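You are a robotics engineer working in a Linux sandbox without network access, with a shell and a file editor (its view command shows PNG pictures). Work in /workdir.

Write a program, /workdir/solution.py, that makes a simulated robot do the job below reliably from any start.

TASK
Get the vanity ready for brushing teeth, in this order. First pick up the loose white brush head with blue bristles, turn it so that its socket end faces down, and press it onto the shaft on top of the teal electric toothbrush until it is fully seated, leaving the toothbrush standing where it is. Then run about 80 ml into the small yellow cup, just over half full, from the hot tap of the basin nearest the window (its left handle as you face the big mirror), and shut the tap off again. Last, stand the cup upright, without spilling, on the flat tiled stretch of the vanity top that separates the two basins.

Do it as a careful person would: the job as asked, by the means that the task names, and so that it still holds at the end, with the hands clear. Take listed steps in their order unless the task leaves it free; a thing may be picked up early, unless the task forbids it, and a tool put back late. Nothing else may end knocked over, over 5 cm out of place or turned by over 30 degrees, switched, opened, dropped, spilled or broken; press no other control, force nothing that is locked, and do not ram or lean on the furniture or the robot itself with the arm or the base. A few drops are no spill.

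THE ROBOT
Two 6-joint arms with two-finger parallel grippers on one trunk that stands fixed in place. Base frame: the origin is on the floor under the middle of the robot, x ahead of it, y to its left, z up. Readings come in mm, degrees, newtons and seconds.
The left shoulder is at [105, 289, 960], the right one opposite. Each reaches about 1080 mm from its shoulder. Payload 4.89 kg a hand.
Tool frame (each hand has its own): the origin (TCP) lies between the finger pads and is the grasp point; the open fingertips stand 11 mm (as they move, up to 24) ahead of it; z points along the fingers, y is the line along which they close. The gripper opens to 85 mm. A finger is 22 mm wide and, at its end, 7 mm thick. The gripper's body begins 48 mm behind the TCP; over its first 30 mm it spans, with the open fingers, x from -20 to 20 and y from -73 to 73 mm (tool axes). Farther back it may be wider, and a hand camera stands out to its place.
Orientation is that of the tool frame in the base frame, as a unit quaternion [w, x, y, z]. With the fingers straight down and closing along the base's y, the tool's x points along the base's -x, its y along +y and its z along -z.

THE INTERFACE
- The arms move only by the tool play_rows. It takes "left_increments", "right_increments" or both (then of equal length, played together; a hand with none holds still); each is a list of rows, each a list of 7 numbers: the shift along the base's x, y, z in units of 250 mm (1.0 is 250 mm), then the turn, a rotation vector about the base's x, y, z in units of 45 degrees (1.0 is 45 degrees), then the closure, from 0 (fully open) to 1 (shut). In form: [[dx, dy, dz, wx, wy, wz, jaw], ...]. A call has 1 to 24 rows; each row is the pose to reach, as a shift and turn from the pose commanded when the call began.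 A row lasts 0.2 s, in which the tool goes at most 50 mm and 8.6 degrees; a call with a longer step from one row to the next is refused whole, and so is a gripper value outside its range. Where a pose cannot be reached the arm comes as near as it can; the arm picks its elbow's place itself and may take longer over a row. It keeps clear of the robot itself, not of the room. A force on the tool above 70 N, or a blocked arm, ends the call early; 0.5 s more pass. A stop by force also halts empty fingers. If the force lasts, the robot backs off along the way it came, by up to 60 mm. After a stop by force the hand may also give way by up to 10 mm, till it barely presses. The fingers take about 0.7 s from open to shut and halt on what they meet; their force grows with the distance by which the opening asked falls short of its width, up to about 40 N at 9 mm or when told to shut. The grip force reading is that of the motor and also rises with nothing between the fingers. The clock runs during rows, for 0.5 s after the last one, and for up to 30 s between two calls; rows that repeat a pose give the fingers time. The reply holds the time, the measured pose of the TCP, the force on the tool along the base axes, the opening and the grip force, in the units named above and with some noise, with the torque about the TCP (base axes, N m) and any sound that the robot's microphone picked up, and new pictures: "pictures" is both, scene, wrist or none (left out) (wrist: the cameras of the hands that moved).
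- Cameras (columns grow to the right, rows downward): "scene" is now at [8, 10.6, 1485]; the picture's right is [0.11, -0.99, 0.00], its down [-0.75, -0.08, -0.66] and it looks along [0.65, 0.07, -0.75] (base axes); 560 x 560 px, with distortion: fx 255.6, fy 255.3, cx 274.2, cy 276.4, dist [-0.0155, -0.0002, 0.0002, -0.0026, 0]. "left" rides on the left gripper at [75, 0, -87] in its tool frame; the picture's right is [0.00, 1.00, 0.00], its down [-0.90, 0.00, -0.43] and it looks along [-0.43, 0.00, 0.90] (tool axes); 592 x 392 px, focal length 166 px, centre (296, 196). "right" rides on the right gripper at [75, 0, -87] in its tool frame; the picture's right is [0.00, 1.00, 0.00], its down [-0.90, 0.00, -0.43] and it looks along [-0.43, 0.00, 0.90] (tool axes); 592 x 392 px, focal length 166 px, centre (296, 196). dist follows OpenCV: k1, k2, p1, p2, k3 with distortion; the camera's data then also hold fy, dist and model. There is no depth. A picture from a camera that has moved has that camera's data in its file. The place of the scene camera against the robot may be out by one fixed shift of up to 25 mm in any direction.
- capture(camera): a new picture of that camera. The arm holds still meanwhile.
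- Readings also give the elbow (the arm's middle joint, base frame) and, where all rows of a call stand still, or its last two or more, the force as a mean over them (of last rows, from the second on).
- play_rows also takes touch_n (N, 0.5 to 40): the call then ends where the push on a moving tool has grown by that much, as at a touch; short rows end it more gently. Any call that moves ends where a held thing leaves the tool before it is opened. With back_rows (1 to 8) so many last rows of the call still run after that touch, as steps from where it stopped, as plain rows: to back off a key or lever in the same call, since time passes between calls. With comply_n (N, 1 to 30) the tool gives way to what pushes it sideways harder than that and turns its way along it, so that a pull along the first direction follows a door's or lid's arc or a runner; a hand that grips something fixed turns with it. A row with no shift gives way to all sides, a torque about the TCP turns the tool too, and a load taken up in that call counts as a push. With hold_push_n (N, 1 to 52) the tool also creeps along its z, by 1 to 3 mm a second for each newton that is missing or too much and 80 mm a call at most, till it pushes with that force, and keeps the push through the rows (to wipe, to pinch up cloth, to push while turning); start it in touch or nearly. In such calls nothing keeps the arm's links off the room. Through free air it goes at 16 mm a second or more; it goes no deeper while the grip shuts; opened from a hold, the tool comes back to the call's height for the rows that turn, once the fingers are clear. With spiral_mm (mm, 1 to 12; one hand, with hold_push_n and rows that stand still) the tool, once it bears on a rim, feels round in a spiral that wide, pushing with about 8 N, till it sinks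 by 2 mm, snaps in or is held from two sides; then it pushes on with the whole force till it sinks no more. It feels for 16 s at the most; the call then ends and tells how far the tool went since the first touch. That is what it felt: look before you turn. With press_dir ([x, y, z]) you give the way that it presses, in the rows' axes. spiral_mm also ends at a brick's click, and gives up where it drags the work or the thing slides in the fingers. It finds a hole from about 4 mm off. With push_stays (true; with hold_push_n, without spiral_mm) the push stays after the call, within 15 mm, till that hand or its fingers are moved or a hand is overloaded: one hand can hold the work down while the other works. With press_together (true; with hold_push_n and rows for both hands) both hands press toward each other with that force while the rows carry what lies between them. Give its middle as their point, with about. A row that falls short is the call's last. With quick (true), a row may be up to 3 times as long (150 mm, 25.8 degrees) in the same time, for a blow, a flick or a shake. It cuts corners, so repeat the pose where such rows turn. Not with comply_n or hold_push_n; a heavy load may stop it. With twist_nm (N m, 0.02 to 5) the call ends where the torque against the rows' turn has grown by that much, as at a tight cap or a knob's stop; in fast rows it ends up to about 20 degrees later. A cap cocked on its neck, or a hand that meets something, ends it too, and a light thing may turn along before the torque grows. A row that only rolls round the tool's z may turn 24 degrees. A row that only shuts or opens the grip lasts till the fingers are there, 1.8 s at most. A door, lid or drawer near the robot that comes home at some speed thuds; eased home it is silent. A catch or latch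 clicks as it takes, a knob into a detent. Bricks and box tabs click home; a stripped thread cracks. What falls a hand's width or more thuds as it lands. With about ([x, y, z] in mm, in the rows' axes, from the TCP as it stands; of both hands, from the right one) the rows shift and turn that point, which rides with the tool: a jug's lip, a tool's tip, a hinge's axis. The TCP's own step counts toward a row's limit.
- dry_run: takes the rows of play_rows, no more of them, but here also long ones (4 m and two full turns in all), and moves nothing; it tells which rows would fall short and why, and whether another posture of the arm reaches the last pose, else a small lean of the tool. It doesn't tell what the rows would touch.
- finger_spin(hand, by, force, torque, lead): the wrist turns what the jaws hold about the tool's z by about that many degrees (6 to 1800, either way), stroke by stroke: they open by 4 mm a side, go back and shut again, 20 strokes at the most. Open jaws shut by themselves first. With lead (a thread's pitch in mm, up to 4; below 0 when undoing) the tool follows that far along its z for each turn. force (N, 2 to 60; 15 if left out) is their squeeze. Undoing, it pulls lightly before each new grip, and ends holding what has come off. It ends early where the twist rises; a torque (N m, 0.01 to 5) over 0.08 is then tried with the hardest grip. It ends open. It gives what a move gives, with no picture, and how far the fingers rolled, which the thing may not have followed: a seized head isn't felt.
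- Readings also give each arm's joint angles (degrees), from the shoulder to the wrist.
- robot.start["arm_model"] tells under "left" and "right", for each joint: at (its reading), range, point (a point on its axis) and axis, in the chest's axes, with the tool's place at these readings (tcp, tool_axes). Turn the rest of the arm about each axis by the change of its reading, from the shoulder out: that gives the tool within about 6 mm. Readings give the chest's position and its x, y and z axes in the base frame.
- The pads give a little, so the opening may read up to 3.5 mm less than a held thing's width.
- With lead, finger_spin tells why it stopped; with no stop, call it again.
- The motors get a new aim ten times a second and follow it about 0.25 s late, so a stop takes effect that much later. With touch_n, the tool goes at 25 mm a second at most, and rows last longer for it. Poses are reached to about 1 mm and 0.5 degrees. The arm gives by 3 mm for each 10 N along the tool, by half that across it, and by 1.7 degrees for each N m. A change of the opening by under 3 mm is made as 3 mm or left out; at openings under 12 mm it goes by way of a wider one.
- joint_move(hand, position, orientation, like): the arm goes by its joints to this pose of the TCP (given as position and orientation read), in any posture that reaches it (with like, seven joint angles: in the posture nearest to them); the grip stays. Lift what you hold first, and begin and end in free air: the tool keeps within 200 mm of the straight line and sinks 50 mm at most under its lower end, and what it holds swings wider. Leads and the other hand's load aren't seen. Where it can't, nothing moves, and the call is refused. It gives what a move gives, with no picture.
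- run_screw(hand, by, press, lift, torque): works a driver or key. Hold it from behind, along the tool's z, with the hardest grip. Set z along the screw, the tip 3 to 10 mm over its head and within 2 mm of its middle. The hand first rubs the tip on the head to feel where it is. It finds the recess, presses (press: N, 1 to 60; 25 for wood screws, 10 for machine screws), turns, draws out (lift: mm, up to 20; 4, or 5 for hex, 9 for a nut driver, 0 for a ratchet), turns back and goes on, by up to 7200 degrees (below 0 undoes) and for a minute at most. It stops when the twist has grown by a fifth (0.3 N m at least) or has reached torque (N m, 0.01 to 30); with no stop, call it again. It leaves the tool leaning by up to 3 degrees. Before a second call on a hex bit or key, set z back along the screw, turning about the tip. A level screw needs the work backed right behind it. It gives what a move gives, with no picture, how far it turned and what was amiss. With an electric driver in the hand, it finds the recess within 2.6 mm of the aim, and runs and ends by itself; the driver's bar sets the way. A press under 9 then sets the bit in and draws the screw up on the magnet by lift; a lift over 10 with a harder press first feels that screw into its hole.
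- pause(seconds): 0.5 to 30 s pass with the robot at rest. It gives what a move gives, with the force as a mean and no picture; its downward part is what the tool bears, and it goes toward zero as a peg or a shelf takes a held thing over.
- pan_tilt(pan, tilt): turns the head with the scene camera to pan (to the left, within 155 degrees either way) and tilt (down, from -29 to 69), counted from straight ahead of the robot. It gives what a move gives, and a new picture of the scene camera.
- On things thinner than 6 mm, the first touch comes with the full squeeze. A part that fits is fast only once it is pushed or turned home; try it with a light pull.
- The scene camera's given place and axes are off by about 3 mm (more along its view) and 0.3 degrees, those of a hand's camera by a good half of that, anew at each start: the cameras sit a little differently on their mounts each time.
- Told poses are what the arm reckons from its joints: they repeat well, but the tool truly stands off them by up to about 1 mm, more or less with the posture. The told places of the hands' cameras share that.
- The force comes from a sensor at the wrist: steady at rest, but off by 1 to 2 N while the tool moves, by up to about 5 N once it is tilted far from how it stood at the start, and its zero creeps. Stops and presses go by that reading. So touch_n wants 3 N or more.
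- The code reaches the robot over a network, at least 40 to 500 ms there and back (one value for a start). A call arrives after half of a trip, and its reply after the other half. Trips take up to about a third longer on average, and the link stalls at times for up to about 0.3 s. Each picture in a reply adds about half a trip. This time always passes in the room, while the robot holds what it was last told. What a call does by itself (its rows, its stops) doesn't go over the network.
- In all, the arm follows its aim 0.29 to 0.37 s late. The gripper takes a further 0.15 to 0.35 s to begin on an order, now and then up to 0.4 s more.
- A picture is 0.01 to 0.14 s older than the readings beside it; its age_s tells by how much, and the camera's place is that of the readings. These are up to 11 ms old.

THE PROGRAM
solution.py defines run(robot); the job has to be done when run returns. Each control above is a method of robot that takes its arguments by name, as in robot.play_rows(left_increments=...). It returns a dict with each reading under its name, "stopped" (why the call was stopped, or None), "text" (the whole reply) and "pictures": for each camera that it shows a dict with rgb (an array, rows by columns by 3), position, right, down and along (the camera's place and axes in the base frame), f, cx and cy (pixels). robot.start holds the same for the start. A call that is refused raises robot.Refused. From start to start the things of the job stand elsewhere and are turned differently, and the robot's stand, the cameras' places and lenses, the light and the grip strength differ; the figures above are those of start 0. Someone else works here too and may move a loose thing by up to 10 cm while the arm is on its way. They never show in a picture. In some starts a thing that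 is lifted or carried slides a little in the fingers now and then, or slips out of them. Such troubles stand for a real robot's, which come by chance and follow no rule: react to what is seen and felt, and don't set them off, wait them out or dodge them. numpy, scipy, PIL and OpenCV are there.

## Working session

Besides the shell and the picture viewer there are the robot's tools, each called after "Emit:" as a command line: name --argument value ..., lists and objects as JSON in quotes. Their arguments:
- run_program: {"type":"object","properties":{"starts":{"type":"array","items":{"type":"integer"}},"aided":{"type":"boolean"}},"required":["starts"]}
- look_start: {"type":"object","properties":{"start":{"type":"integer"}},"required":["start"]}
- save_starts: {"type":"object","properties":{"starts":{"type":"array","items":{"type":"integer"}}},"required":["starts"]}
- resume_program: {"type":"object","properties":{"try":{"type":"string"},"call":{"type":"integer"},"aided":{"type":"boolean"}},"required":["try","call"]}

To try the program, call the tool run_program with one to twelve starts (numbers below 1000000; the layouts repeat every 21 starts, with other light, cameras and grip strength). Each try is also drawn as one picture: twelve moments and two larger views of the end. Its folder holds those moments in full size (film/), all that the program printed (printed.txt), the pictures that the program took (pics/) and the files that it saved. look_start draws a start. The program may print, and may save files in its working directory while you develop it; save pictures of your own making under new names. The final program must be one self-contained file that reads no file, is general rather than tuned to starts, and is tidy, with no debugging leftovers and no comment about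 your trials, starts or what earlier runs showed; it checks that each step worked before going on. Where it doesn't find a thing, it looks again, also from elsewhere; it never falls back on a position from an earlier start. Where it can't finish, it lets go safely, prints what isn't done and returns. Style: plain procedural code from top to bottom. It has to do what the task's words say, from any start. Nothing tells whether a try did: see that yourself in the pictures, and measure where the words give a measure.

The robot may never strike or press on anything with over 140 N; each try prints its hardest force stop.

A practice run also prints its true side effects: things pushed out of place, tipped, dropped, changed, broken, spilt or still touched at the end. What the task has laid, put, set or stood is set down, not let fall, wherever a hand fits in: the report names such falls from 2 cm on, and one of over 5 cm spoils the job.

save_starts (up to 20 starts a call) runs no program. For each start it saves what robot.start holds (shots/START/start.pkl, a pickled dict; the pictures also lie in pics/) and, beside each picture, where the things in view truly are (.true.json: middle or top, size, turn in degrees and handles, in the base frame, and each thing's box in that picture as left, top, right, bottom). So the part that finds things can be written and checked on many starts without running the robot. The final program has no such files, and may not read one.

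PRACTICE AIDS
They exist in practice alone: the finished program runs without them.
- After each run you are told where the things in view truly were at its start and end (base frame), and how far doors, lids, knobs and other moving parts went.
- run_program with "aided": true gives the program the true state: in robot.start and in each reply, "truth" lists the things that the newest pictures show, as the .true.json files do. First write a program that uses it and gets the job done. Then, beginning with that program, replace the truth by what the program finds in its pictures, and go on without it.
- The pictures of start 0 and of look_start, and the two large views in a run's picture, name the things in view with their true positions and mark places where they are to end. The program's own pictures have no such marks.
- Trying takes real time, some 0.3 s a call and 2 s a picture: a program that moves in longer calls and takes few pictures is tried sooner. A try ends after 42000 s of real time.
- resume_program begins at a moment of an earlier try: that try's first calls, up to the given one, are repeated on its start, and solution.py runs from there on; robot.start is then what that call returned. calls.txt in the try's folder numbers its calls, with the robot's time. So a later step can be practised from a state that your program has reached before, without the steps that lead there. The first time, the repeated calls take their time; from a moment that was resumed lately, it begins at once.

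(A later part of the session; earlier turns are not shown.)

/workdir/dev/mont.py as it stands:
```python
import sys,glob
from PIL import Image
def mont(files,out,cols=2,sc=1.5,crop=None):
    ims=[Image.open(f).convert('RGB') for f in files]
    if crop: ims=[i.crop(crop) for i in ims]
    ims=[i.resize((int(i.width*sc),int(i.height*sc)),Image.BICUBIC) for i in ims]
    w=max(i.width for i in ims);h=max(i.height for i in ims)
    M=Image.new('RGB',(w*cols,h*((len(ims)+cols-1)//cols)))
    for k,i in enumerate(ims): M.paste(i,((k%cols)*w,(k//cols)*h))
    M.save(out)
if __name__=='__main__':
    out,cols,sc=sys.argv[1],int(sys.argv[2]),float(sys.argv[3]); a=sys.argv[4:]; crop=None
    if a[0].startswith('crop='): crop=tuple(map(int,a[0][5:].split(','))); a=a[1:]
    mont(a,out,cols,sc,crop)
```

Emit:
run_program --starts '[414,415,416,417,418,419,420,421,422,434,455,476]'

```text
start 414: the program ran to its end; ended at 233 s after 145 calls; force stops 0; side effects: none; picture: runs/054_start414/film.png
truly, at the start (base frame, mm): electric toothbrush middle [762.0, -50.0, 996.0], turned 96.0 degrees; rinse cup middle [826.0, 122.0, 948.0], turned -119.0 degrees; vanity top top [720.0, -60.0, 913.0], turned 0.0 degrees; grey cleaning cloth middle [529.0, 337.0, 926.0], its own corners [[425.0, 253.0, 867.0], [670.0, 289.0, 933.0], [667.0, 368.0, 895.0], [413.0, 414.0, 874.0]], 36% lying open; worn toothbrush head middle [615.0, 187.0, 920.0], turned 90.0 degrees; measuring tub lid middle [524.0, -938.0, 1118.0], turned -60.0 degrees
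truly, at the end (base frame, mm): electric toothbrush middle [762.0, -50.0, 996.0], turned 97.0 degrees; rinse cup middle [863.0, 141.0, 948.0], turned -120.0 degrees; vanity top top [720.0, -60.0, 913.0], turned 0.0 degrees; worn toothbrush head middle [761.0, -52.0, 1098.0], turned -38.0 degrees; electric toothbrush start button middle [778.0, -48.0, 1013.0], slid to -0.0 (shut 0.0, open 2.0); orange cleaning cloth middle [627.0, -101.0, 945.0], its own corners [[594.0, -234.0, 916.0], [742.0, -111.0, 916.0], [684.0, -11.0, 916.0], [494.0, -50.0, 916.0]], 57% lying open; grey cleaning cloth middle [529.0, 337.0, 926.0], its own corners [[425.0, 253.0, 867.0], [670.0, 289.0, 933.0], [667.0, 368.0, 895.0], [413.0, 414.0, 874.0]], 36% lying open
truly, parts that move: window side cold tap turns from 0 (shut) to 80 (open) degrees: 0 at the start, 0 to 0 on the way, 0 at the end; window side hot tap turns from 0 (shut) to 80 (open) degrees: 0 at the start, 0 to 8.3 on the way, 0 at the end; window side drain stopper slides from 0 (shut) to 8 (open) mm: 0 at the start, 0 to 0 on the way, 0 at the end; window side top vanity drawer slides from 0 (shut) to 350 (open) mm: 0 at the start, 0 to 0 on the way, 0 at the end; dish soap bottle lid turns from 0 (shut) to 150 (open) degrees: -0 at the start, -0 to -0 on the way, -0 at the end; electric toothbrush start button slides from 0 (shut) to 2 (open) mm: -0 at the start, -0 to -0 on the way, -0 at the end; window side drain lift rod slides from 0 (shut) to 24 (open) mm: -0 at the start, -0 to -0 on the way, -0 at the end
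The cup holds about 84 ml.
Done.

start 415: the program ran to its end; ended at 267 s after 158 calls; force stops 0; side effects: none; picture: runs/054_start415/film.png
truly, at the start (base frame, mm): electric toothbrush middle [632.0, 23.0, 996.0], turned -68.0 degrees; rinse cup middle [830.0, 58.0, 948.0], turned 12.0 degrees; grey cleaning cloth middle [529.0, 337.0, 926.0], its own corners [[425.0, 253.0, 867.0], [670.0, 289.0, 933.0], [667.0, 368.0, 895.0], [413.0, 414.0, 874.0]], 36% lying open; worn toothbrush head middle [615.0, 187.0, 920.0], turned 90.0 degrees; orange cleaning cloth middle [627.0, -101.0, 945.0], its own corners [[594.0, -234.0, 916.0], [742.0, -111.0, 916.0], [684.0, -11.0, 916.0], [494.0, -50.0, 916.0]], 57% lying open
truly, at the end (base frame, mm): electric toothbrush middle [631.0, 22.0, 996.0], turned -68.0 degrees; rinse cup middle [865.0, 136.0, 948.0], turned -8.0 degrees; vanity top top [720.0, -60.0, 913.0], turned 0.0 degrees; worn toothbrush head middle [630.0, 20.0, 1098.0], turned -40.0 degrees; orange cleaning cloth middle [627.0, -101.0, 945.0], its own corners [[594.0, -234.0, 916.0], [742.0, -111.0, 916.0], [684.0, -11.0, 916.0], [494.0, -50.0, 916.0]], 57% lying open; grey cleaning cloth middle [529.0, 337.0, 926.0], its own corners [[425.0, 253.0, 867.0], [670.0, 289.0, 933.0], [667.0, 368.0, 895.0], [413.0, 414.0, 874.0]], 36% lying open; dish soap bottle lid middle [810.0, -312.0, 1107.0], turned to -0.0 degrees (shut 0.0, open 150.0)
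truly, parts that move: dish soap bottle lid turns from 0 (shut) to 150 (open) degrees: -0 at the start, -0 to -0 on the way, -0 at the end; window side cold tap turns from 0 (shut) to 80 (open) degrees: 0 at the start, 0 to 0 on the way, 0 at the end; window side hot tap turns from 0 (shut) to 80 (open) degrees: 0 at the start, 0 to 9 on the way, 0 at the end; window side drain stopper slides from 0 (shut) to 8 (open) mm: 0 at the start, 0 to 0 on the way, 0 at the end; electric toothbrush start button slides from 0 (shut) to 2 (open) mm: -0 at the start, -0 to -0 on the way, -0 at the end; window side top vanity drawer slides from 0 (shut) to 350 (open) mm: 0 at the start, 0 to 0 on the way, 0 at the end; window side drain lift rod slides from 0 (shut) to 24 (open) mm: -0 at the start, -0 to -0 on the way, -0 at the end
Trouble: the cup is no longer where it was
The cup holds about 78 ml.
Done.

start 416: the program ran to its end; ended at 235 s after 150 calls; force stops 0; side effects: none; picture: runs/054_start416/film.png
truly, at the start (base frame, mm): electric toothbrush middle [779.0, -21.0, 996.0], turned 49.0 degrees; rinse cup middle [862.0, 227.0, 948.0], turned -32.0 degrees; vanity top top [720.0, -60.0, 913.0], turned 0.0 degrees; grey cleaning cloth middle [529.0, 337.0, 926.0], its own corners [[425.0, 253.0, 867.0], [670.0, 289.0, 933.0], [667.0, 368.0, 895.0], [413.0, 414.0, 874.0]], 36% lying open; worn toothbrush head middle [615.0, 187.0, 920.0], turned 90.0 degrees
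truly, at the end (base frame, mm): electric toothbrush middle [779.0, -21.0, 996.0], turned 49.0 degrees; rinse cup middle [866.0, 136.0, 948.0], turned -47.0 degrees; vanity top top [720.0, -60.0, 913.0], turned 0.0 degrees; worn toothbrush head middle [778.0, -23.0, 1098.0], turned -39.0 degrees; orange cleaning cloth middle [627.0, -101.0, 945.0], its own corners [[594.0, -234.0, 916.0], [742.0, -111.0, 916.0], [684.0, -11.0, 916.0], [494.0, -50.0, 916.0]], 57% lying open; grey cleaning cloth middle [529.0, 337.0, 926.0], its own corners [[425.0, 253.0, 867.0], [670.0, 289.0, 933.0], [667.0, 368.0, 895.0], [413.0, 414.0, 874.0]], 36% lying open
truly, parts that move: window side cold tap turns from 0 (shut) to 80 (open) degrees: 0 at the start, 0 to 0 on the way, 0 at the end; window side hot tap turns from 0 (shut) to 80 (open) degrees: 0 at the start, 0 to 11.6 on the way, 0 at the end; window side drain stopper slides from 0 (shut) to 8 (open) mm: 0 at the start, 0 to 0 on the way, 0 at the end; window side top vanity drawer slides from 0 (shut) to 350 (open) mm: 0 at the start, 0 to 0 on the way, 0 at the end; dish soap bottle lid turns from 0 (shut) to 150 (open) degrees: -0 at the start, -0 to -0 on the way, -0 at the end; window side drain lift rod slides from 0 (shut) to 24 (open) mm: -0 at the start, -0 to -0 on the way, -0 at the end
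The cup holds about 84 ml.
Done.

start 417: the program ran to its end; ended at 259 s after 159 calls; force stops 0; side effects: none; picture: runs/054_start417/film.png
truly, at the start (base frame, mm): electric toothbrush middle [531.0, 106.0, 996.0], turned -128.0 degrees; rinse cup middle [721.0, 174.0, 948.0], turned 146.0 degrees; vanity top top [720.0, -60.0, 913.0], turned 0.0 degrees; orange cleaning cloth middle [627.0, -101.0, 945.0], its own corners [[594.0, -234.0, 916.0], [742.0, -111.0, 916.0], [684.0, -11.0, 916.0], [494.0, -50.0, 916.0]], 57% lying open; grey cleaning cloth middle [529.0, 337.0, 926.0], its own corners [[425.0, 253.0, 867.0], [670.0, 289.0, 933.0], [667.0, 368.0, 895.0], [413.0, 414.0, 874.0]], 36% lying open; worn toothbrush head middle [615.0, 187.0, 920.0], turned 90.0 degrees
truly, at the end (base frame, mm): electric toothbrush middle [530.0, 106.0, 996.0], turned -128.0 degrees; rinse cup middle [863.0, 137.0, 948.0], turned 131.0 degrees; vanity top top [720.0, -60.0, 913.0], turned 0.0 degrees; worn toothbrush head middle [529.0, 104.0, 1098.0], turned -37.0 degrees; orange cleaning cloth middle [627.0, -101.0, 945.0], its own corners [[594.0, -234.0, 916.0], [742.0, -111.0, 916.0], [684.0, -11.0, 916.0], [494.0, -50.0, 916.0]], 57% lying open; grey cleaning cloth middle [529.0, 337.0, 926.0], its own corners [[425.0, 253.0, 867.0], [670.0, 289.0, 933.0], [667.0, 368.0, 895.0], [413.0, 414.0, 874.0]], 36% lying open
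truly, parts that move: window side cold tap turns from 0 (shut) to 80 (open) degrees: 0 at the start, 0 to 0 on the way, 0 at the end; window side hot tap turns from 0 (shut) to 80 (open) degrees: 0 at the start, 0 to 11.2 on the way, 0 at the end; electric toothbrush start button slides from 0 (shut) to 2 (open) mm: -0 at the start, -0 to -0 on the way, -0 at the end; dish soap bottle lid turns from 0 (shut) to 150 (open) degrees: -0 at the start, -0 to -0 on the way, -0 at the end; window side drain stopper slides from 0 (shut) to 8 (open) mm: 0 at the start, 0 to 0 on the way, 0 at the end; window side top vanity drawer slides from 0 (shut) to 350 (open) mm: 0 at the start, 0 to 0 on the way, 0 at the end; window side drain lift rod slides from 0 (shut) to 24 (open) mm: -0 at the start, -0 to -0 on the way, -0 at the end
Trouble: the cup is no longer where it was
The cup holds about 80 ml.
Done.

start 418: the program ran to its end; ended at 429 s after 242 calls; force stops 0; side effects: none; picture: runs/054_start418/film.png
truly, at the start (base frame, mm): electric toothbrush middle [507.0, 80.0, 996.0], turned 77.0 degrees; rinse cup middle [797.0, 47.0, 948.0], turned 102.0 degrees; vanity top top [720.0, -60.0, 913.0], turned 0.0 degrees; grey cleaning cloth middle [529.0, 337.0, 926.0], its own corners [[425.0, 253.0, 867.0], [670.0, 289.0, 933.0], [667.0, 368.0, 895.0], [413.0, 414.0, 874.0]], 36% lying open; orange cleaning cloth middle [627.0, -101.0, 945.0], its own corners [[594.0, -234.0, 916.0], [742.0, -111.0, 916.0], [684.0, -11.0, 916.0], [494.0, -50.0, 916.0]], 57% lying open; worn toothbrush head middle [615.0, 187.0, 920.0], turned 90.0 degrees
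truly, at the end (base frame, mm): electric toothbrush middle [507.0, 79.0, 996.0], turned 77.0 degrees; rinse cup middle [868.0, 135.0, 948.0], turned -63.0 degrees; vanity top top [720.0, -60.0, 913.0], turned 0.0 degrees; worn toothbrush head middle [505.0, 80.0, 1098.0], turned -113.0 degrees; orange cleaning cloth middle [627.0, -101.0, 945.0], its own corners [[594.0, -234.0, 916.0], [742.0, -111.0, 916.0], [684.0, -11.0, 916.0], [494.0, -50.0, 916.0]], 57% lying open; grey cleaning cloth middle [529.0, 337.0, 926.0], its own corners [[425.0, 253.0, 867.0], [670.0, 289.0, 933.0], [667.0, 368.0, 895.0], [413.0, 414.0, 874.0]], 36% lying open; dish soap bottle lid middle [777.0, -352.0, 1107.0], turned to -0.0 degrees (shut 0.0, open 150.0)
truly, parts that move: dish soap bottle lid turns from 0 (shut) to 150 (open) degrees: -0 at the start, -0 to -0 on the way, -0 at the end; window side cold tap turns from 0 (shut) to 80 (open) degrees: 0 at the start, 0 to 0 on the way, 0 at the end; window side hot tap turns from 0 (shut) to 80 (open) degrees: 0 at the start, 0 to 9.5 on the way, -0 at the end; electric toothbrush start button slides from 0 (shut) to 2 (open) mm: -0 at the start, -0 to -0 on the way, -0 at the end; window side drain stopper slides from 0 (shut) to 8 (open) mm: 0 at the start, 0 to 0 on the way, 0 at the end; window side top vanity drawer slides from 0 (shut) to 350 (open) mm: 0 at the start, 0 to 0 on the way, 0 at the end; window side drain lift rod slides from 0 (shut) to 24 (open) mm: -0 at the start, -0 to -0 on the way, -0 at the end
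Trouble: stopped in row 6 (left hand): the held thing left the tool; the commanded pose is now the measured one
Trouble: stopped in row 12 (left hand): the held thing left the tool; the commanded pose is now the measured one
Trouble: the cup is no longer where it was
The cup holds about 83 ml.
Done.

start 419: the program ran to its end; ended at 260 s after 162 calls; force stops 0; side effects: none; picture: runs/054_start419/film.png
truly, at the start (base frame, mm): electric toothbrush middle [446.0, 132.0, 996.0], turned 58.0 degrees; rinse cup middle [799.0, 42.0, 948.0], turned 172.0 degrees; vanity top top [670.0, -60.0, 913.0], turned 0.0 degrees; grey cleaning cloth middle [479.0, 337.0, 926.0], its own corners [[375.0, 253.0, 867.0], [620.0, 289.0, 933.0], [617.0, 368.0, 895.0], [363.0, 414.0, 874.0]], 36% lying open; orange cleaning cloth middle [577.0, -101.0, 945.0], its own corners [[544.0, -234.0, 916.0], [692.0, -111.0, 916.0], [634.0, -11.0, 916.0], [444.0, -50.0, 916.0]], 57% lying open; dish soap bottle lid middle [644.0, -312.0, 1107.0], turned to -0.0 degrees (shut 0.0, open 150.0); worn toothbrush head middle [565.0, 187.0, 920.0], turned 90.0 degrees
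truly, at the end (base frame, mm): electric toothbrush middle [445.0, 132.0, 996.0], turned 59.0 degrees; rinse cup middle [818.0, 140.0, 948.0], turned 170.0 degrees; vanity top top [670.0, -60.0, 913.0], turned 0.0 degrees; worn toothbrush head middle [443.0, 130.0, 1098.0], turned -60.0 degrees; dish soap bottle lid middle [644.0, -312.0, 1107.0], turned to -0.0 degrees (shut 0.0, open 150.0); dish soap bottle middle [645.0, -312.0, 1008.0], turned -62.0 degrees; orange cleaning cloth middle [577.0, -101.0, 945.0], its own corners [[544.0, -234.0, 916.0], [692.0, -111.0, 916.0], [634.0, -11.0, 916.0], [444.0, -50.0, 916.0]], 57% lying open; grey cleaning cloth middle [479.0, 337.0, 926.0], its own corners [[375.0, 253.0, 867.0], [620.0, 289.0, 933.0], [617.0, 368.0, 895.0], [363.0, 414.0, 874.0]], 36% lying open
truly, parts that move: dish soap bottle lid turns from 0 (shut) to 150 (open) degrees: -0 at the start, -0 to -0 on the way, -0 at the end; window side cold tap turns from 0 (shut) to 80 (open) degrees: 0 at the start, 0 to 0 on the way, 0 at the end; window side hot tap turns from 0 (shut) to 80 (open) degrees: 0 at the start, 0 to 9.8 on the way, 0 at the end; electric toothbrush start button slides from 0 (shut) to 2 (open) mm: -0 at the start, -0 to -0 on the way, -0 at the end; window side drain stopper slides from 0 (shut) to 8 (open) mm: 0 at the start, 0 to 0 on the way, 0 at the end; window side top vanity drawer slides from 0 (shut) to 350 (open) mm: 0 at the start, 0 to 0 on the way, 0 at the end; window side drain lift rod slides from 0 (shut) to 24 (open) mm: -0 at the start, -0 to -0 on the way, -0 at the end
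The cup holds about 88 ml.
Done.

start 420: the program ran to its end; ended at 248 s after 136 calls; force stops 0; side effects: none; picture: runs/054_start420/film.png
truly, at the start (base frame, mm): electric toothbrush middle [688.0, 89.0, 996.0], turned 119.0 degrees; rinse cup middle [775.0, 161.0, 948.0], turned 59.0 degrees; vanity top top [720.0, -60.0, 913.0], turned 0.0 degrees; grey cleaning cloth middle [529.0, 337.0, 926.0], its own corners [[425.0, 253.0, 867.0], [670.0, 289.0, 933.0], [667.0, 368.0, 895.0], [413.0, 414.0, 874.0]], 36% lying open; dish soap bottle lid middle [694.0, -312.0, 1107.0], turned to -0.0 degrees (shut 0.0, open 150.0); dish soap bottle middle [695.0, -312.0, 1008.0], turned -62.0 degrees; worn toothbrush head middle [615.0, 187.0, 920.0], turned 90.0 degrees
truly, at the end (base frame, mm): electric toothbrush middle [688.0, 88.0, 996.0], turned 119.0 degrees; rinse cup middle [867.0, 141.0, 948.0], turned 91.0 degrees; vanity top top [720.0, -60.0, 913.0], turned 0.0 degrees; worn toothbrush head middle [686.0, 87.0, 1098.0], turned -39.0 degrees; electric toothbrush start button middle [702.0, 96.0, 1013.0], slid to -0.0 (shut 0.0, open 2.0); dish soap bottle lid middle [694.0, -312.0, 1107.0], turned to -0.0 degrees (shut 0.0, open 150.0); orange cleaning cloth middle [627.0, -101.0, 945.0], its own corners [[594.0, -234.0, 916.0], [742.0, -111.0, 916.0], [684.0, -11.0, 916.0], [494.0, -50.0, 916.0]], 57% lying open; grey cleaning cloth middle [529.0, 337.0, 926.0], its own corners [[425.0, 253.0, 867.0], [670.0, 289.0, 933.0], [667.0, 368.0, 895.0], [413.0, 414.0, 874.0]], 36% lying open; dish soap bottle middle [695.0, -312.0, 1008.0], turned -62.0 degrees
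truly, parts that move: dish soap bottle lid turns from 0 (shut) to 150 (open) degrees: -0 at the start, -0 to -0 on the way, -0 at the end; window side cold tap turns from 0 (shut) to 80 (open) degrees: 0 at the start, 0 to 0 on the way, 0 at the end; window side hot tap turns from 0 (shut) to 80 (open) degrees: 0 at the start, 0 to 8.8 on the way, 0 at the end; electric toothbrush start button slides from 0 (shut) to 2 (open) mm: -0 at the start, -0 to -0 on the way, -0 at the end; window side drain stopper slides from 0 (shut) to 8 (open) mm: 0 at the start, 0 to 0 on the way, 0 at the end; window side top vanity drawer slides from 0 (shut) to 350 (open) mm: 0 at the start, 0 to 0 on the way, 0 at the end; window side drain lift rod slides from 0 (shut) to 24 (open) mm: -0 at the start, -0 to -0 on the way, -0 at the end
The cup holds about 76 ml.
Done.

start 421: the program ran to its end; ended at 244 s after 146 calls; force stops 0; side effects: none; picture: runs/054_start421/film.png
truly, at the start (base frame, mm): electric toothbrush middle [572.0, 113.0, 996.0], turned -102.0 degrees; rinse cup middle [837.0, 278.0, 948.0], turned 31.0 degrees; orange cleaning cloth middle [627.0, -1.0, 945.0], its own corners [[594.0, -134.0, 916.0], [742.0, -11.0, 916.0], [684.0, 89.0, 916.0], [494.0, 50.0, 916.0]], 57% lying open
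truly, at the end (base frame, mm): electric toothbrush middle [572.0, 113.0, 996.0], turned -101.0 degrees; rinse cup middle [864.0, 236.0, 948.0], turned 18.0 degrees; vanity top top [720.0, 40.0, 913.0], turned 0.0 degrees; worn toothbrush head middle [570.0, 111.0, 1098.0], turned -38.0 degrees; orange cleaning cloth middle [627.0, -1.0, 945.0], its own corners [[594.0, -134.0, 916.0], [742.0, -11.0, 916.0], [684.0, 89.0, 916.0], [494.0, 50.0, 916.0]], 57% lying open; grey cleaning cloth middle [529.0, 437.0, 926.0], its own corners [[425.0, 353.0, 867.0], [670.0, 389.0, 933.0], [667.0, 468.0, 895.0], [413.0, 514.0, 874.0]], 36% lying open; dish soap bottle lid middle [777.0, -244.0, 1107.0], turned to -0.0 degrees (shut 0.0, open 150.0)
truly, parts that move: dish soap bottle lid turns from 0 (shut) to 150 (open) degrees: -0 at the start, -0 to -0 on the way, -0 at the end; window side cold tap turns from 0 (shut) to 80 (open) degrees: 0 at the start, 0 to 0 on the way, 0 at the end; window side drain stopper slides from 0 (shut) to 8 (open) mm: 0 at the start, 0 to 0 on the way, 0 at the end; electric toothbrush start button slides from 0 (shut) to 2 (open) mm: -0 at the start, -0 to -0 on the way, -0 at the end; window side top vanity drawer slides from 0 (shut) to 350 (open) mm: 0 at the start, 0 to 0 on the way, 0 at the end; window side drain lift rod slides from 0 (shut) to 24 (open) mm: -0 at the start, -0 to -0 on the way, -0 at the end; window side hot tap turns from 0 (shut) to 80 (open) degrees: 0 at the start, 0 to 9.8 on the way, 0 at the end
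Trouble: the cup is no longer where it was
The cup holds about 84 ml.
Done.

start 422: the program ran to its end; ended at 260 s after 143 calls; force stops 0; side effects: none; picture: runs/054_start422/film.png
truly, at the start (base frame, mm): electric toothbrush middle [855.0, 16.0, 996.0], turned 143.0 degrees; rinse cup middle [815.0, 278.0, 948.0], turned -57.0 degrees; measuring tub lid middle [524.0, -888.0, 1118.0], turned -60.0 degrees; grey cleaning cloth middle [529.0, 387.0, 926.0], its own corners [[425.0, 303.0, 867.0], [670.0, 339.0, 933.0], [667.0, 418.0, 895.0], [413.0, 464.0, 874.0]], 36% lying open; measuring tub middle [524.0, -888.0, 1013.0], turned -60.0 degrees
truly, at the end (base frame, mm): electric toothbrush middle [854.0, 16.0, 996.0], turned 143.0 degrees; rinse cup middle [863.0, 190.0, 948.0], turned -57.0 degrees; vanity top top [720.0, -10.0, 913.0], turned 0.0 degrees; worn toothbrush head middle [853.0, 14.0, 1098.0], turned -35.0 degrees; orange cleaning cloth middle [627.0, -51.0, 945.0], its own corners [[594.0, -184.0, 916.0], [742.0, -61.0, 916.0], [684.0, 39.0, 916.0], [494.0, 0.0, 916.0]], 57% lying open; electric toothbrush start button middle [864.0, 29.0, 1013.0], slid to -0.0 (shut 0.0, open 2.0); grey cleaning cloth middle [529.0, 387.0, 926.0], its own corners [[425.0, 303.0, 867.0], [670.0, 339.0, 933.0], [667.0, 418.0, 895.0], [413.0, 464.0, 874.0]], 36% lying open
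truly, parts that move: window side cold tap turns from 0 (shut) to 80 (open) degrees: 0 at the start, 0 to 0 on the way, 0 at the end; window side drain stopper slides from 0 (shut) to 8 (open) mm: 0 at the start, 0 to 0 on the way, 0 at the end; window side top vanity drawer slides from 0 (shut) to 350 (open) mm: 0 at the start, 0 to 0 on the way, 0 at the end; dish soap bottle lid turns from 0 (shut) to 150 (open) degrees: -0 at the start, -0 to -0 on the way, -0 at the end; electric toothbrush start button slides from 0 (shut) to 2 (open) mm: -0 at the start, -0 to -0 on the way, -0 at the end; window side drain lift rod slides from 0 (shut) to 24 (open) mm: -0 at the start, -0 to -0 on the way, -0 at the end; window side hot tap turns from 0 (shut) to 80 (open) degrees: 0 at the start, 0 to 9 on the way, 0 at the end
The cup holds about 81 ml.
Done.

start 434: the program ran to its end; ended at 295 s after 146 calls; force stops 0; side effects: none; picture: runs/054_start434/film.png
truly, at the start (base frame, mm): electric toothbrush middle [700.0, 195.0, 996.0], turned -11.0 degrees; rinse cup middle [757.0, 83.0, 948.0], turned -162.0 degrees; vanity top top [670.0, -60.0, 913.0], turned 0.0 degrees; orange cleaning cloth middle [577.0, -101.0, 945.0], its own corners [[544.0, -234.0, 916.0], [692.0, -111.0, 916.0], [634.0, -11.0, 916.0], [444.0, -50.0, 916.0]], 57% lying open; grey cleaning cloth middle [479.0, 337.0, 926.0], its own corners [[375.0, 253.0, 867.0], [620.0, 289.0, 933.0], [617.0, 368.0, 895.0], [363.0, 414.0, 874.0]], 36% lying open; worn toothbrush head middle [565.0, 187.0, 920.0], turned 90.0 degrees
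truly, at the end (base frame, mm): electric toothbrush middle [700.0, 194.0, 996.0], turned -11.0 degrees; rinse cup middle [636.0, 138.0, 948.0], turned 168.0 degrees; vanity top top [670.0, -60.0, 913.0], turned 0.0 degrees; worn toothbrush head middle [698.0, 193.0, 1098.0], turned -39.0 degrees; electric toothbrush start button middle [697.0, 179.0, 1013.0], slid to -0.0 (shut 0.0, open 2.0); orange cleaning cloth middle [577.0, -101.0, 945.0], its own corners [[544.0, -234.0, 916.0], [692.0, -111.0, 916.0], [634.0, -11.0, 916.0], [444.0, -50.0, 916.0]], 57% lying open; grey cleaning cloth middle [479.0, 337.0, 926.0], its own corners [[375.0, 253.0, 867.0], [620.0, 289.0, 933.0], [617.0, 368.0, 895.0], [363.0, 414.0, 874.0]], 36% lying open
truly, parts that move: window side cold tap turns from 0 (shut) to 80 (open) degrees: 0 at the start, 0 to 0 on the way, 0 at the end; window side hot tap turns from 0 (shut) to 80 (open) degrees: 0 at the start, 0 to 8.8 on the way, 0 at the end; electric toothbrush start button slides from 0 (shut) to 2 (open) mm: -0 at the start, -0 to -0 on the way, -0 at the end; window side drain stopper slides from 0 (shut) to 8 (open) mm: 0 at the start, 0 to 0 on the way, 0 at the end; window side top vanity drawer slides from 0 (shut) to 350 (open) mm: 0 at the start, 0 to 0 on the way, 0 at the end; window side drain lift rod slides from 0 (shut) to 24 (open) mm: -0 at the start, -0 to -0 on the way, -0 at the end; dish soap bottle lid turns from 0 (shut) to 150 (open) degrees: -0 at the start, -0 to -0 on the way, -0 at the end
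The cup holds about 81 ml.
Done.

start 455: the program ran to its end; ended at 235 s after 140 calls; force stops 0; side effects: none; picture: runs/054_start455/film.png
truly, at the start (base frame, mm): electric toothbrush middle [700.0, 195.0, 996.0], turned -11.0 degrees; rinse cup middle [757.0, 83.0, 948.0], turned -162.0 degrees; vanity top top [670.0, -60.0, 913.0], turned 0.0 degrees; orange cleaning cloth middle [577.0, -101.0, 945.0], its own corners [[544.0, -234.0, 916.0], [692.0, -111.0, 916.0], [634.0, -11.0, 916.0], [444.0, -50.0, 916.0]], 57% lying open; worn toothbrush head middle [565.0, 187.0, 920.0], turned 90.0 degrees; grey cleaning cloth middle [479.0, 337.0, 926.0], its own corners [[375.0, 253.0, 867.0], [620.0, 289.0, 933.0], [617.0, 368.0, 895.0], [363.0, 414.0, 874.0]], 36% lying open
truly, at the end (base frame, mm): electric toothbrush middle [700.0, 195.0, 996.0], turned -11.0 degrees; rinse cup middle [637.0, 140.0, 948.0], turned 170.0 degrees; vanity top top [670.0, -60.0, 913.0], turned 0.0 degrees; worn toothbrush head middle [699.0, 193.0, 1098.0], turned -40.0 degrees; electric toothbrush start button middle [697.0, 179.0, 1013.0], slid to -0.0 (shut 0.0, open 2.0); orange cleaning cloth middle [577.0, -101.0, 945.0], its own corners [[544.0, -234.0, 916.0], [692.0, -111.0, 916.0], [634.0, -11.0, 916.0], [444.0, -50.0, 916.0]], 57% lying open; grey cleaning cloth middle [479.0, 337.0, 926.0], its own corners [[375.0, 253.0, 867.0], [620.0, 289.0, 933.0], [617.0, 368.0, 895.0], [363.0, 414.0, 874.0]], 36% lying open
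truly, parts that move: window side cold tap turns from 0 (shut) to 80 (open) degrees: 0 at the start, 0 to 0 on the way, 0 at the end; window side hot tap turns from 0 (shut) to 80 (open) degrees: 0 at the start, 0 to 9.4 on the way, 0 at the end; electric toothbrush start button slides from 0 (shut) to 2 (open) mm: -0 at the start, -0 to -0 on the way, -0 at the end; window side drain stopper slides from 0 (shut) to 8 (open) mm: 0 at the start, 0 to 0 on the way, 0 at the end; window side top vanity drawer slides from 0 (shut) to 350 (open) mm: 0 at the start, 0 to 0 on the way, 0 at the end; window side drain lift rod slides from 0 (shut) to 24 (open) mm: -0 at the start, -0 to -0 on the way, -0 at the end; dish soap bottle lid turns from 0 (shut) to 150 (open) degrees: -0 at the start, -0 to -0 on the way, -0 at the end
The cup holds about 83 ml.
Done.

start 476: the program ran to its end; ended at 233 s after 139 calls; force stops 0; side effects: none; picture: runs/054_start476/film.png
truly, at the start (base frame, mm): electric toothbrush middle [700.0, 195.0, 996.0], turned -11.0 degrees; rinse cup middle [757.0, 83.0, 948.0], turned -162.0 degrees; vanity top top [670.0, -60.0, 913.0], turned 0.0 degrees; orange cleaning cloth middle [577.0, -101.0, 945.0], its own corners [[544.0, -234.0, 916.0], [692.0, -111.0, 916.0], [634.0, -11.0, 916.0], [444.0, -50.0, 916.0]], 57% lying open; worn toothbrush head middle [565.0, 187.0, 920.0], turned 90.0 degrees; grey cleaning cloth middle [479.0, 337.0, 926.0], its own corners [[375.0, 253.0, 867.0], [620.0, 289.0, 933.0], [617.0, 368.0, 895.0], [363.0, 414.0, 874.0]], 36% lying open
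truly, at the end (base frame, mm): electric toothbrush middle [700.0, 195.0, 996.0], turned -11.0 degrees; rinse cup middle [633.0, 139.0, 948.0], turned 171.0 degrees; vanity top top [670.0, -60.0, 913.0], turned 0.0 degrees; worn toothbrush head middle [699.0, 193.0, 1098.0], turned -37.0 degrees; electric toothbrush start button middle [697.0, 180.0, 1013.0], slid to -0.0 (shut 0.0, open 2.0); orange cleaning cloth middle [577.0, -101.0, 945.0], its own corners [[544.0, -234.0, 916.0], [692.0, -111.0, 916.0], [634.0, -11.0, 916.0], [444.0, -50.0, 916.0]], 57% lying open; grey cleaning cloth middle [479.0, 337.0, 926.0], its own corners [[375.0, 253.0, 867.0], [620.0, 289.0, 933.0], [617.0, 368.0, 895.0], [363.0, 414.0, 874.0]], 36% lying open
truly, parts that move: window side cold tap turns from 0 (shut) to 80 (open) degrees: 0 at the start, 0 to 0 on the way, 0 at the end; window side hot tap turns from 0 (shut) to 80 (open) degrees: 0 at the start, 0 to 9 on the way, 0 at the end; electric toothbrush start button slides from 0 (shut) to 2 (open) mm: -0 at the start, -0 to -0 on the way, -0 at the end; window side drain stopper slides from 0 (shut) to 8 (open) mm: 0 at the start, 0 to 0 on the way, 0 at the end; window side top vanity drawer slides from 0 (shut) to 350 (open) mm: 0 at the start, 0 to 0 on the way, 0 at the end; window side drain lift rod slides from 0 (shut) to 24 (open) mm: -0 at the start, -0 to -0 on the way, -0 at the end; dish soap bottle lid turns from 0 (shut) to 150 (open) degrees: -0 at the start, -0 to -0 on the way, -0 at the end
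The cup holds about 79 ml.
Done.
```

```bash
cd /workdir && cmp solution.py runs/054_start476/solution.py && echo final-in-place; python dev/mont.py /tmp/a.png 6 1.0 crop=150,90,410,290 runs/053_start404/film/*.png runs/054_start418/film/*.png; python dev/mont.py /tmp/b.png 6 1.3 crop=230,110,410,250 $(for d in runs/053_* runs/054_*; do ls $d/film/11_*.png; done); ls runs/053_start404/film runs/054_start418/film | tr '\n' ' '; echo; cat runs/05[34]_*/printed.txt | cut -c1-200 | sed -E 's/row [0-9]+/row N/' | sort | uniq -c
```

```text
final-in-place
runs/053_start404/film: 00_0s.png 01_22s.png 02_40s.png 03_67s.png 04_97s.png 05_117s.png 06_147s.png 07_179s.png 08_224s.png 09_282s.png 10_333s.png 11_390s.png  runs/054_start418/film: 00_0s.png 01_21s.png 02_44s.png 03_62s.png 04_89s.png 05_113s.png 06_147s.png 07_183s.png 08_248s.png 09_292s.png 10_366s.png 11_429s.png 
     24 Done.
      1 The cup holds about 75 ml.
      1 The cup holds about 76 ml.
      2 The cup holds about 78 ml.
      3 The cup holds about 79 ml.
      2 The cup holds about 80 ml.
      3 The cup holds about 81 ml.
      2 The cup holds about 82 ml.
      3 The cup holds about 83 ml.
      5 The cup holds about 84 ml.
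      1 The cup holds about 87 ml.
      1 The cup holds about 88 ml.
      3 Trouble: stopped in row N (left hand): the held thing left the tool; the commanded pose is now the measured one
      6 Trouble: the cup is no longer where it was
```

View /tmp/a.png

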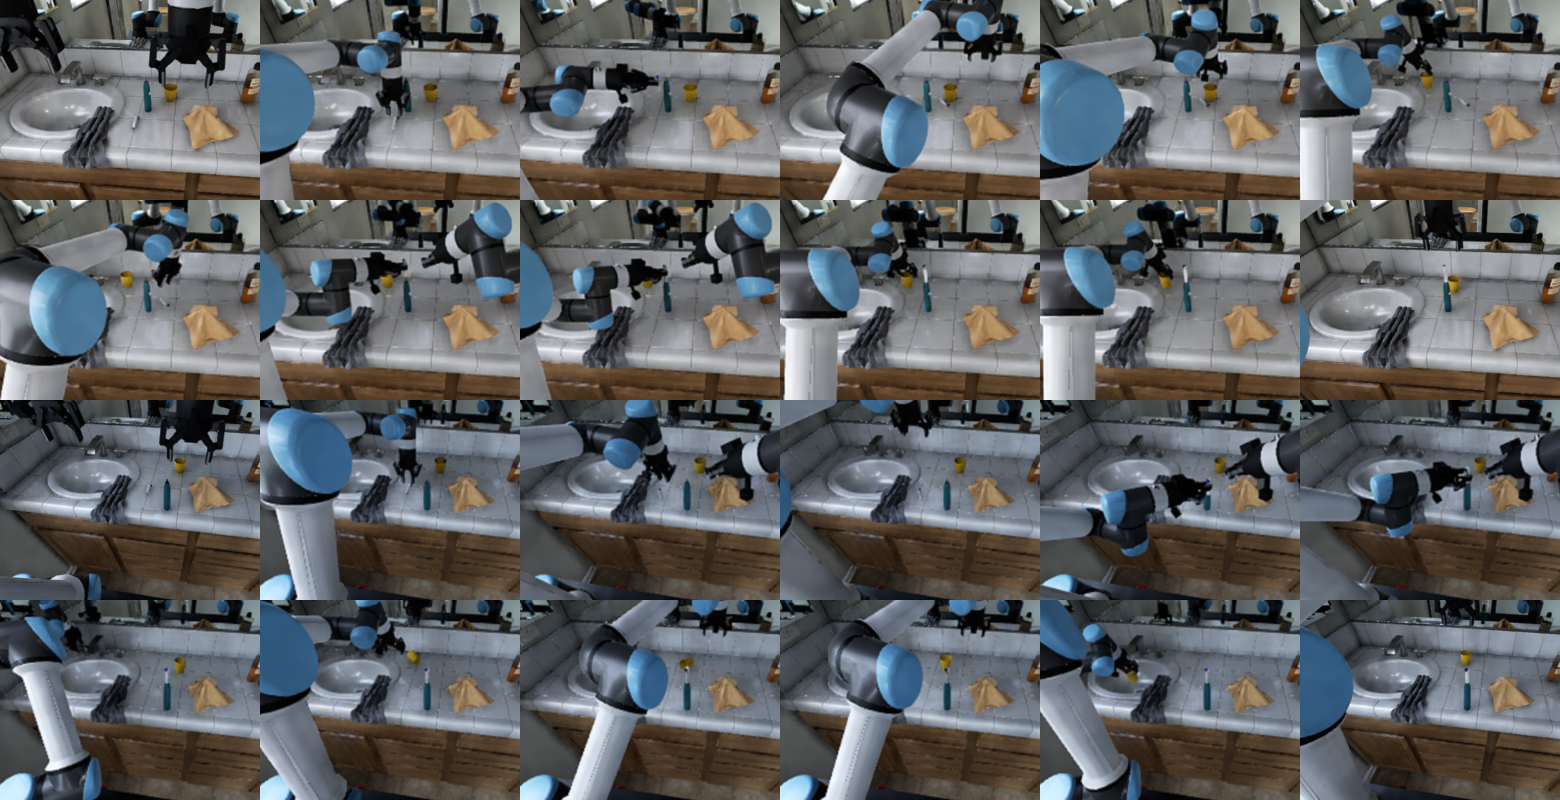

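View /tmp/b.png

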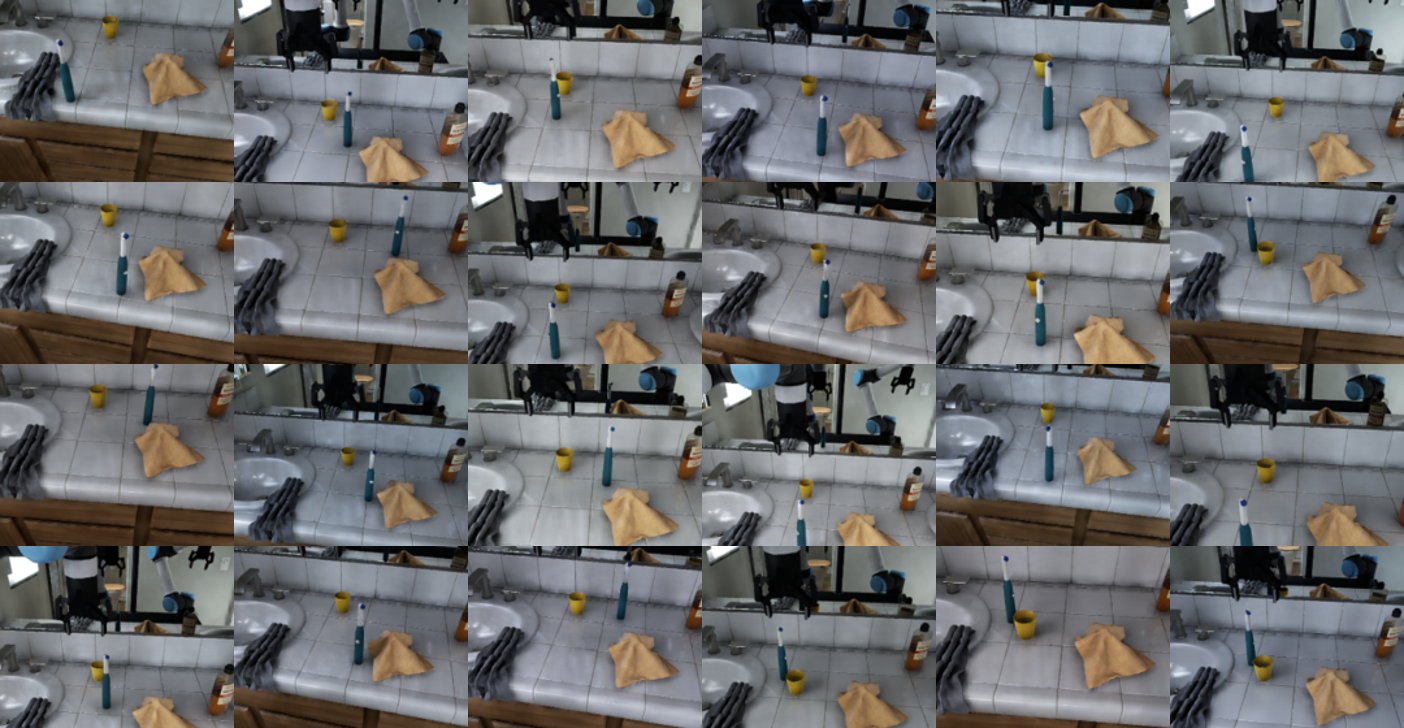

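```bash
cd /workdir && F=runs/054_start418/film; python dev/mont.py /tmp/c.png 3 4 crop=255,105,375,205 $F/03_62s.png $F/06_147s.png $F/07_183s.png $F/08_248s.png $F/09_292s.png $F/10_366s.png
```

```text
(no output)
```

View /tmp/c.png

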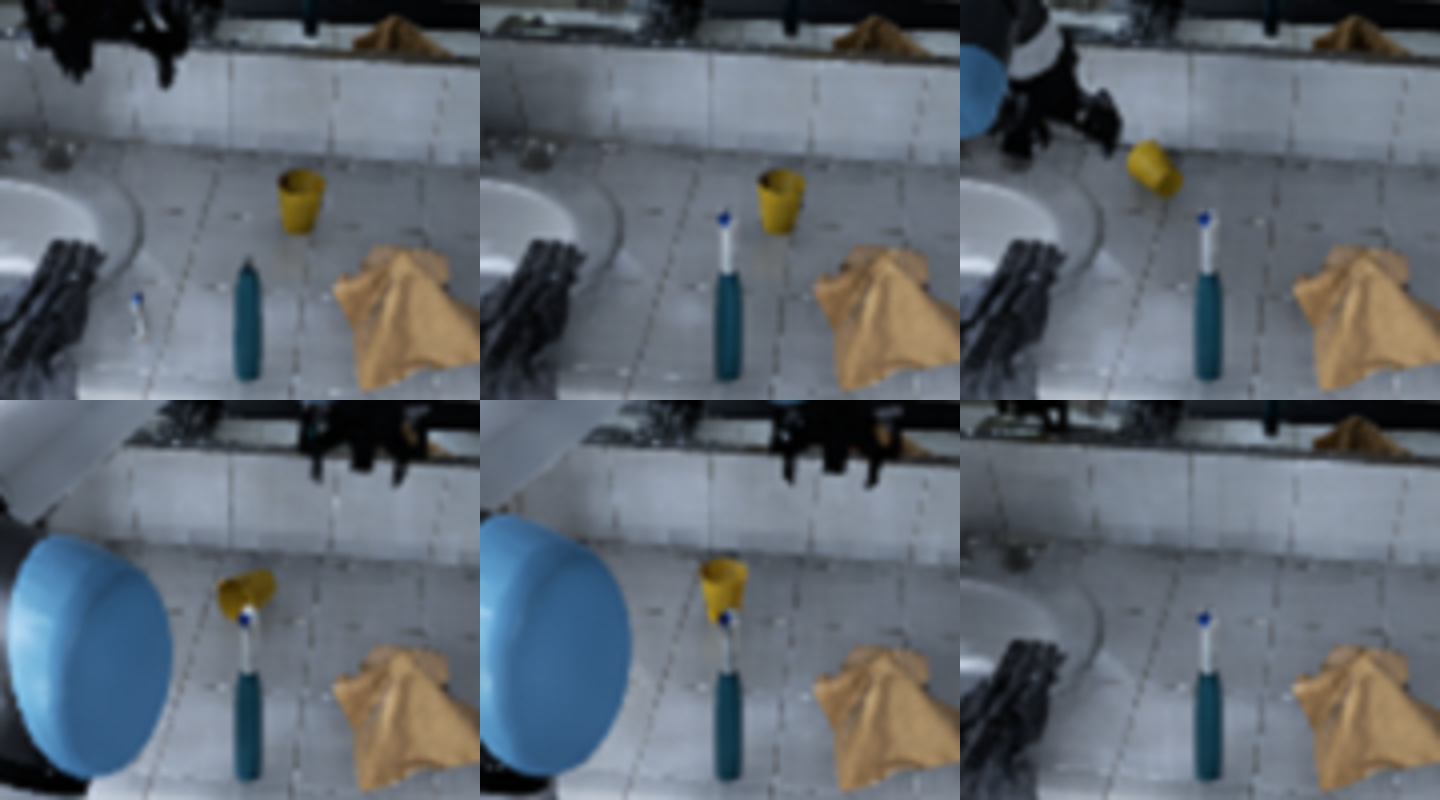

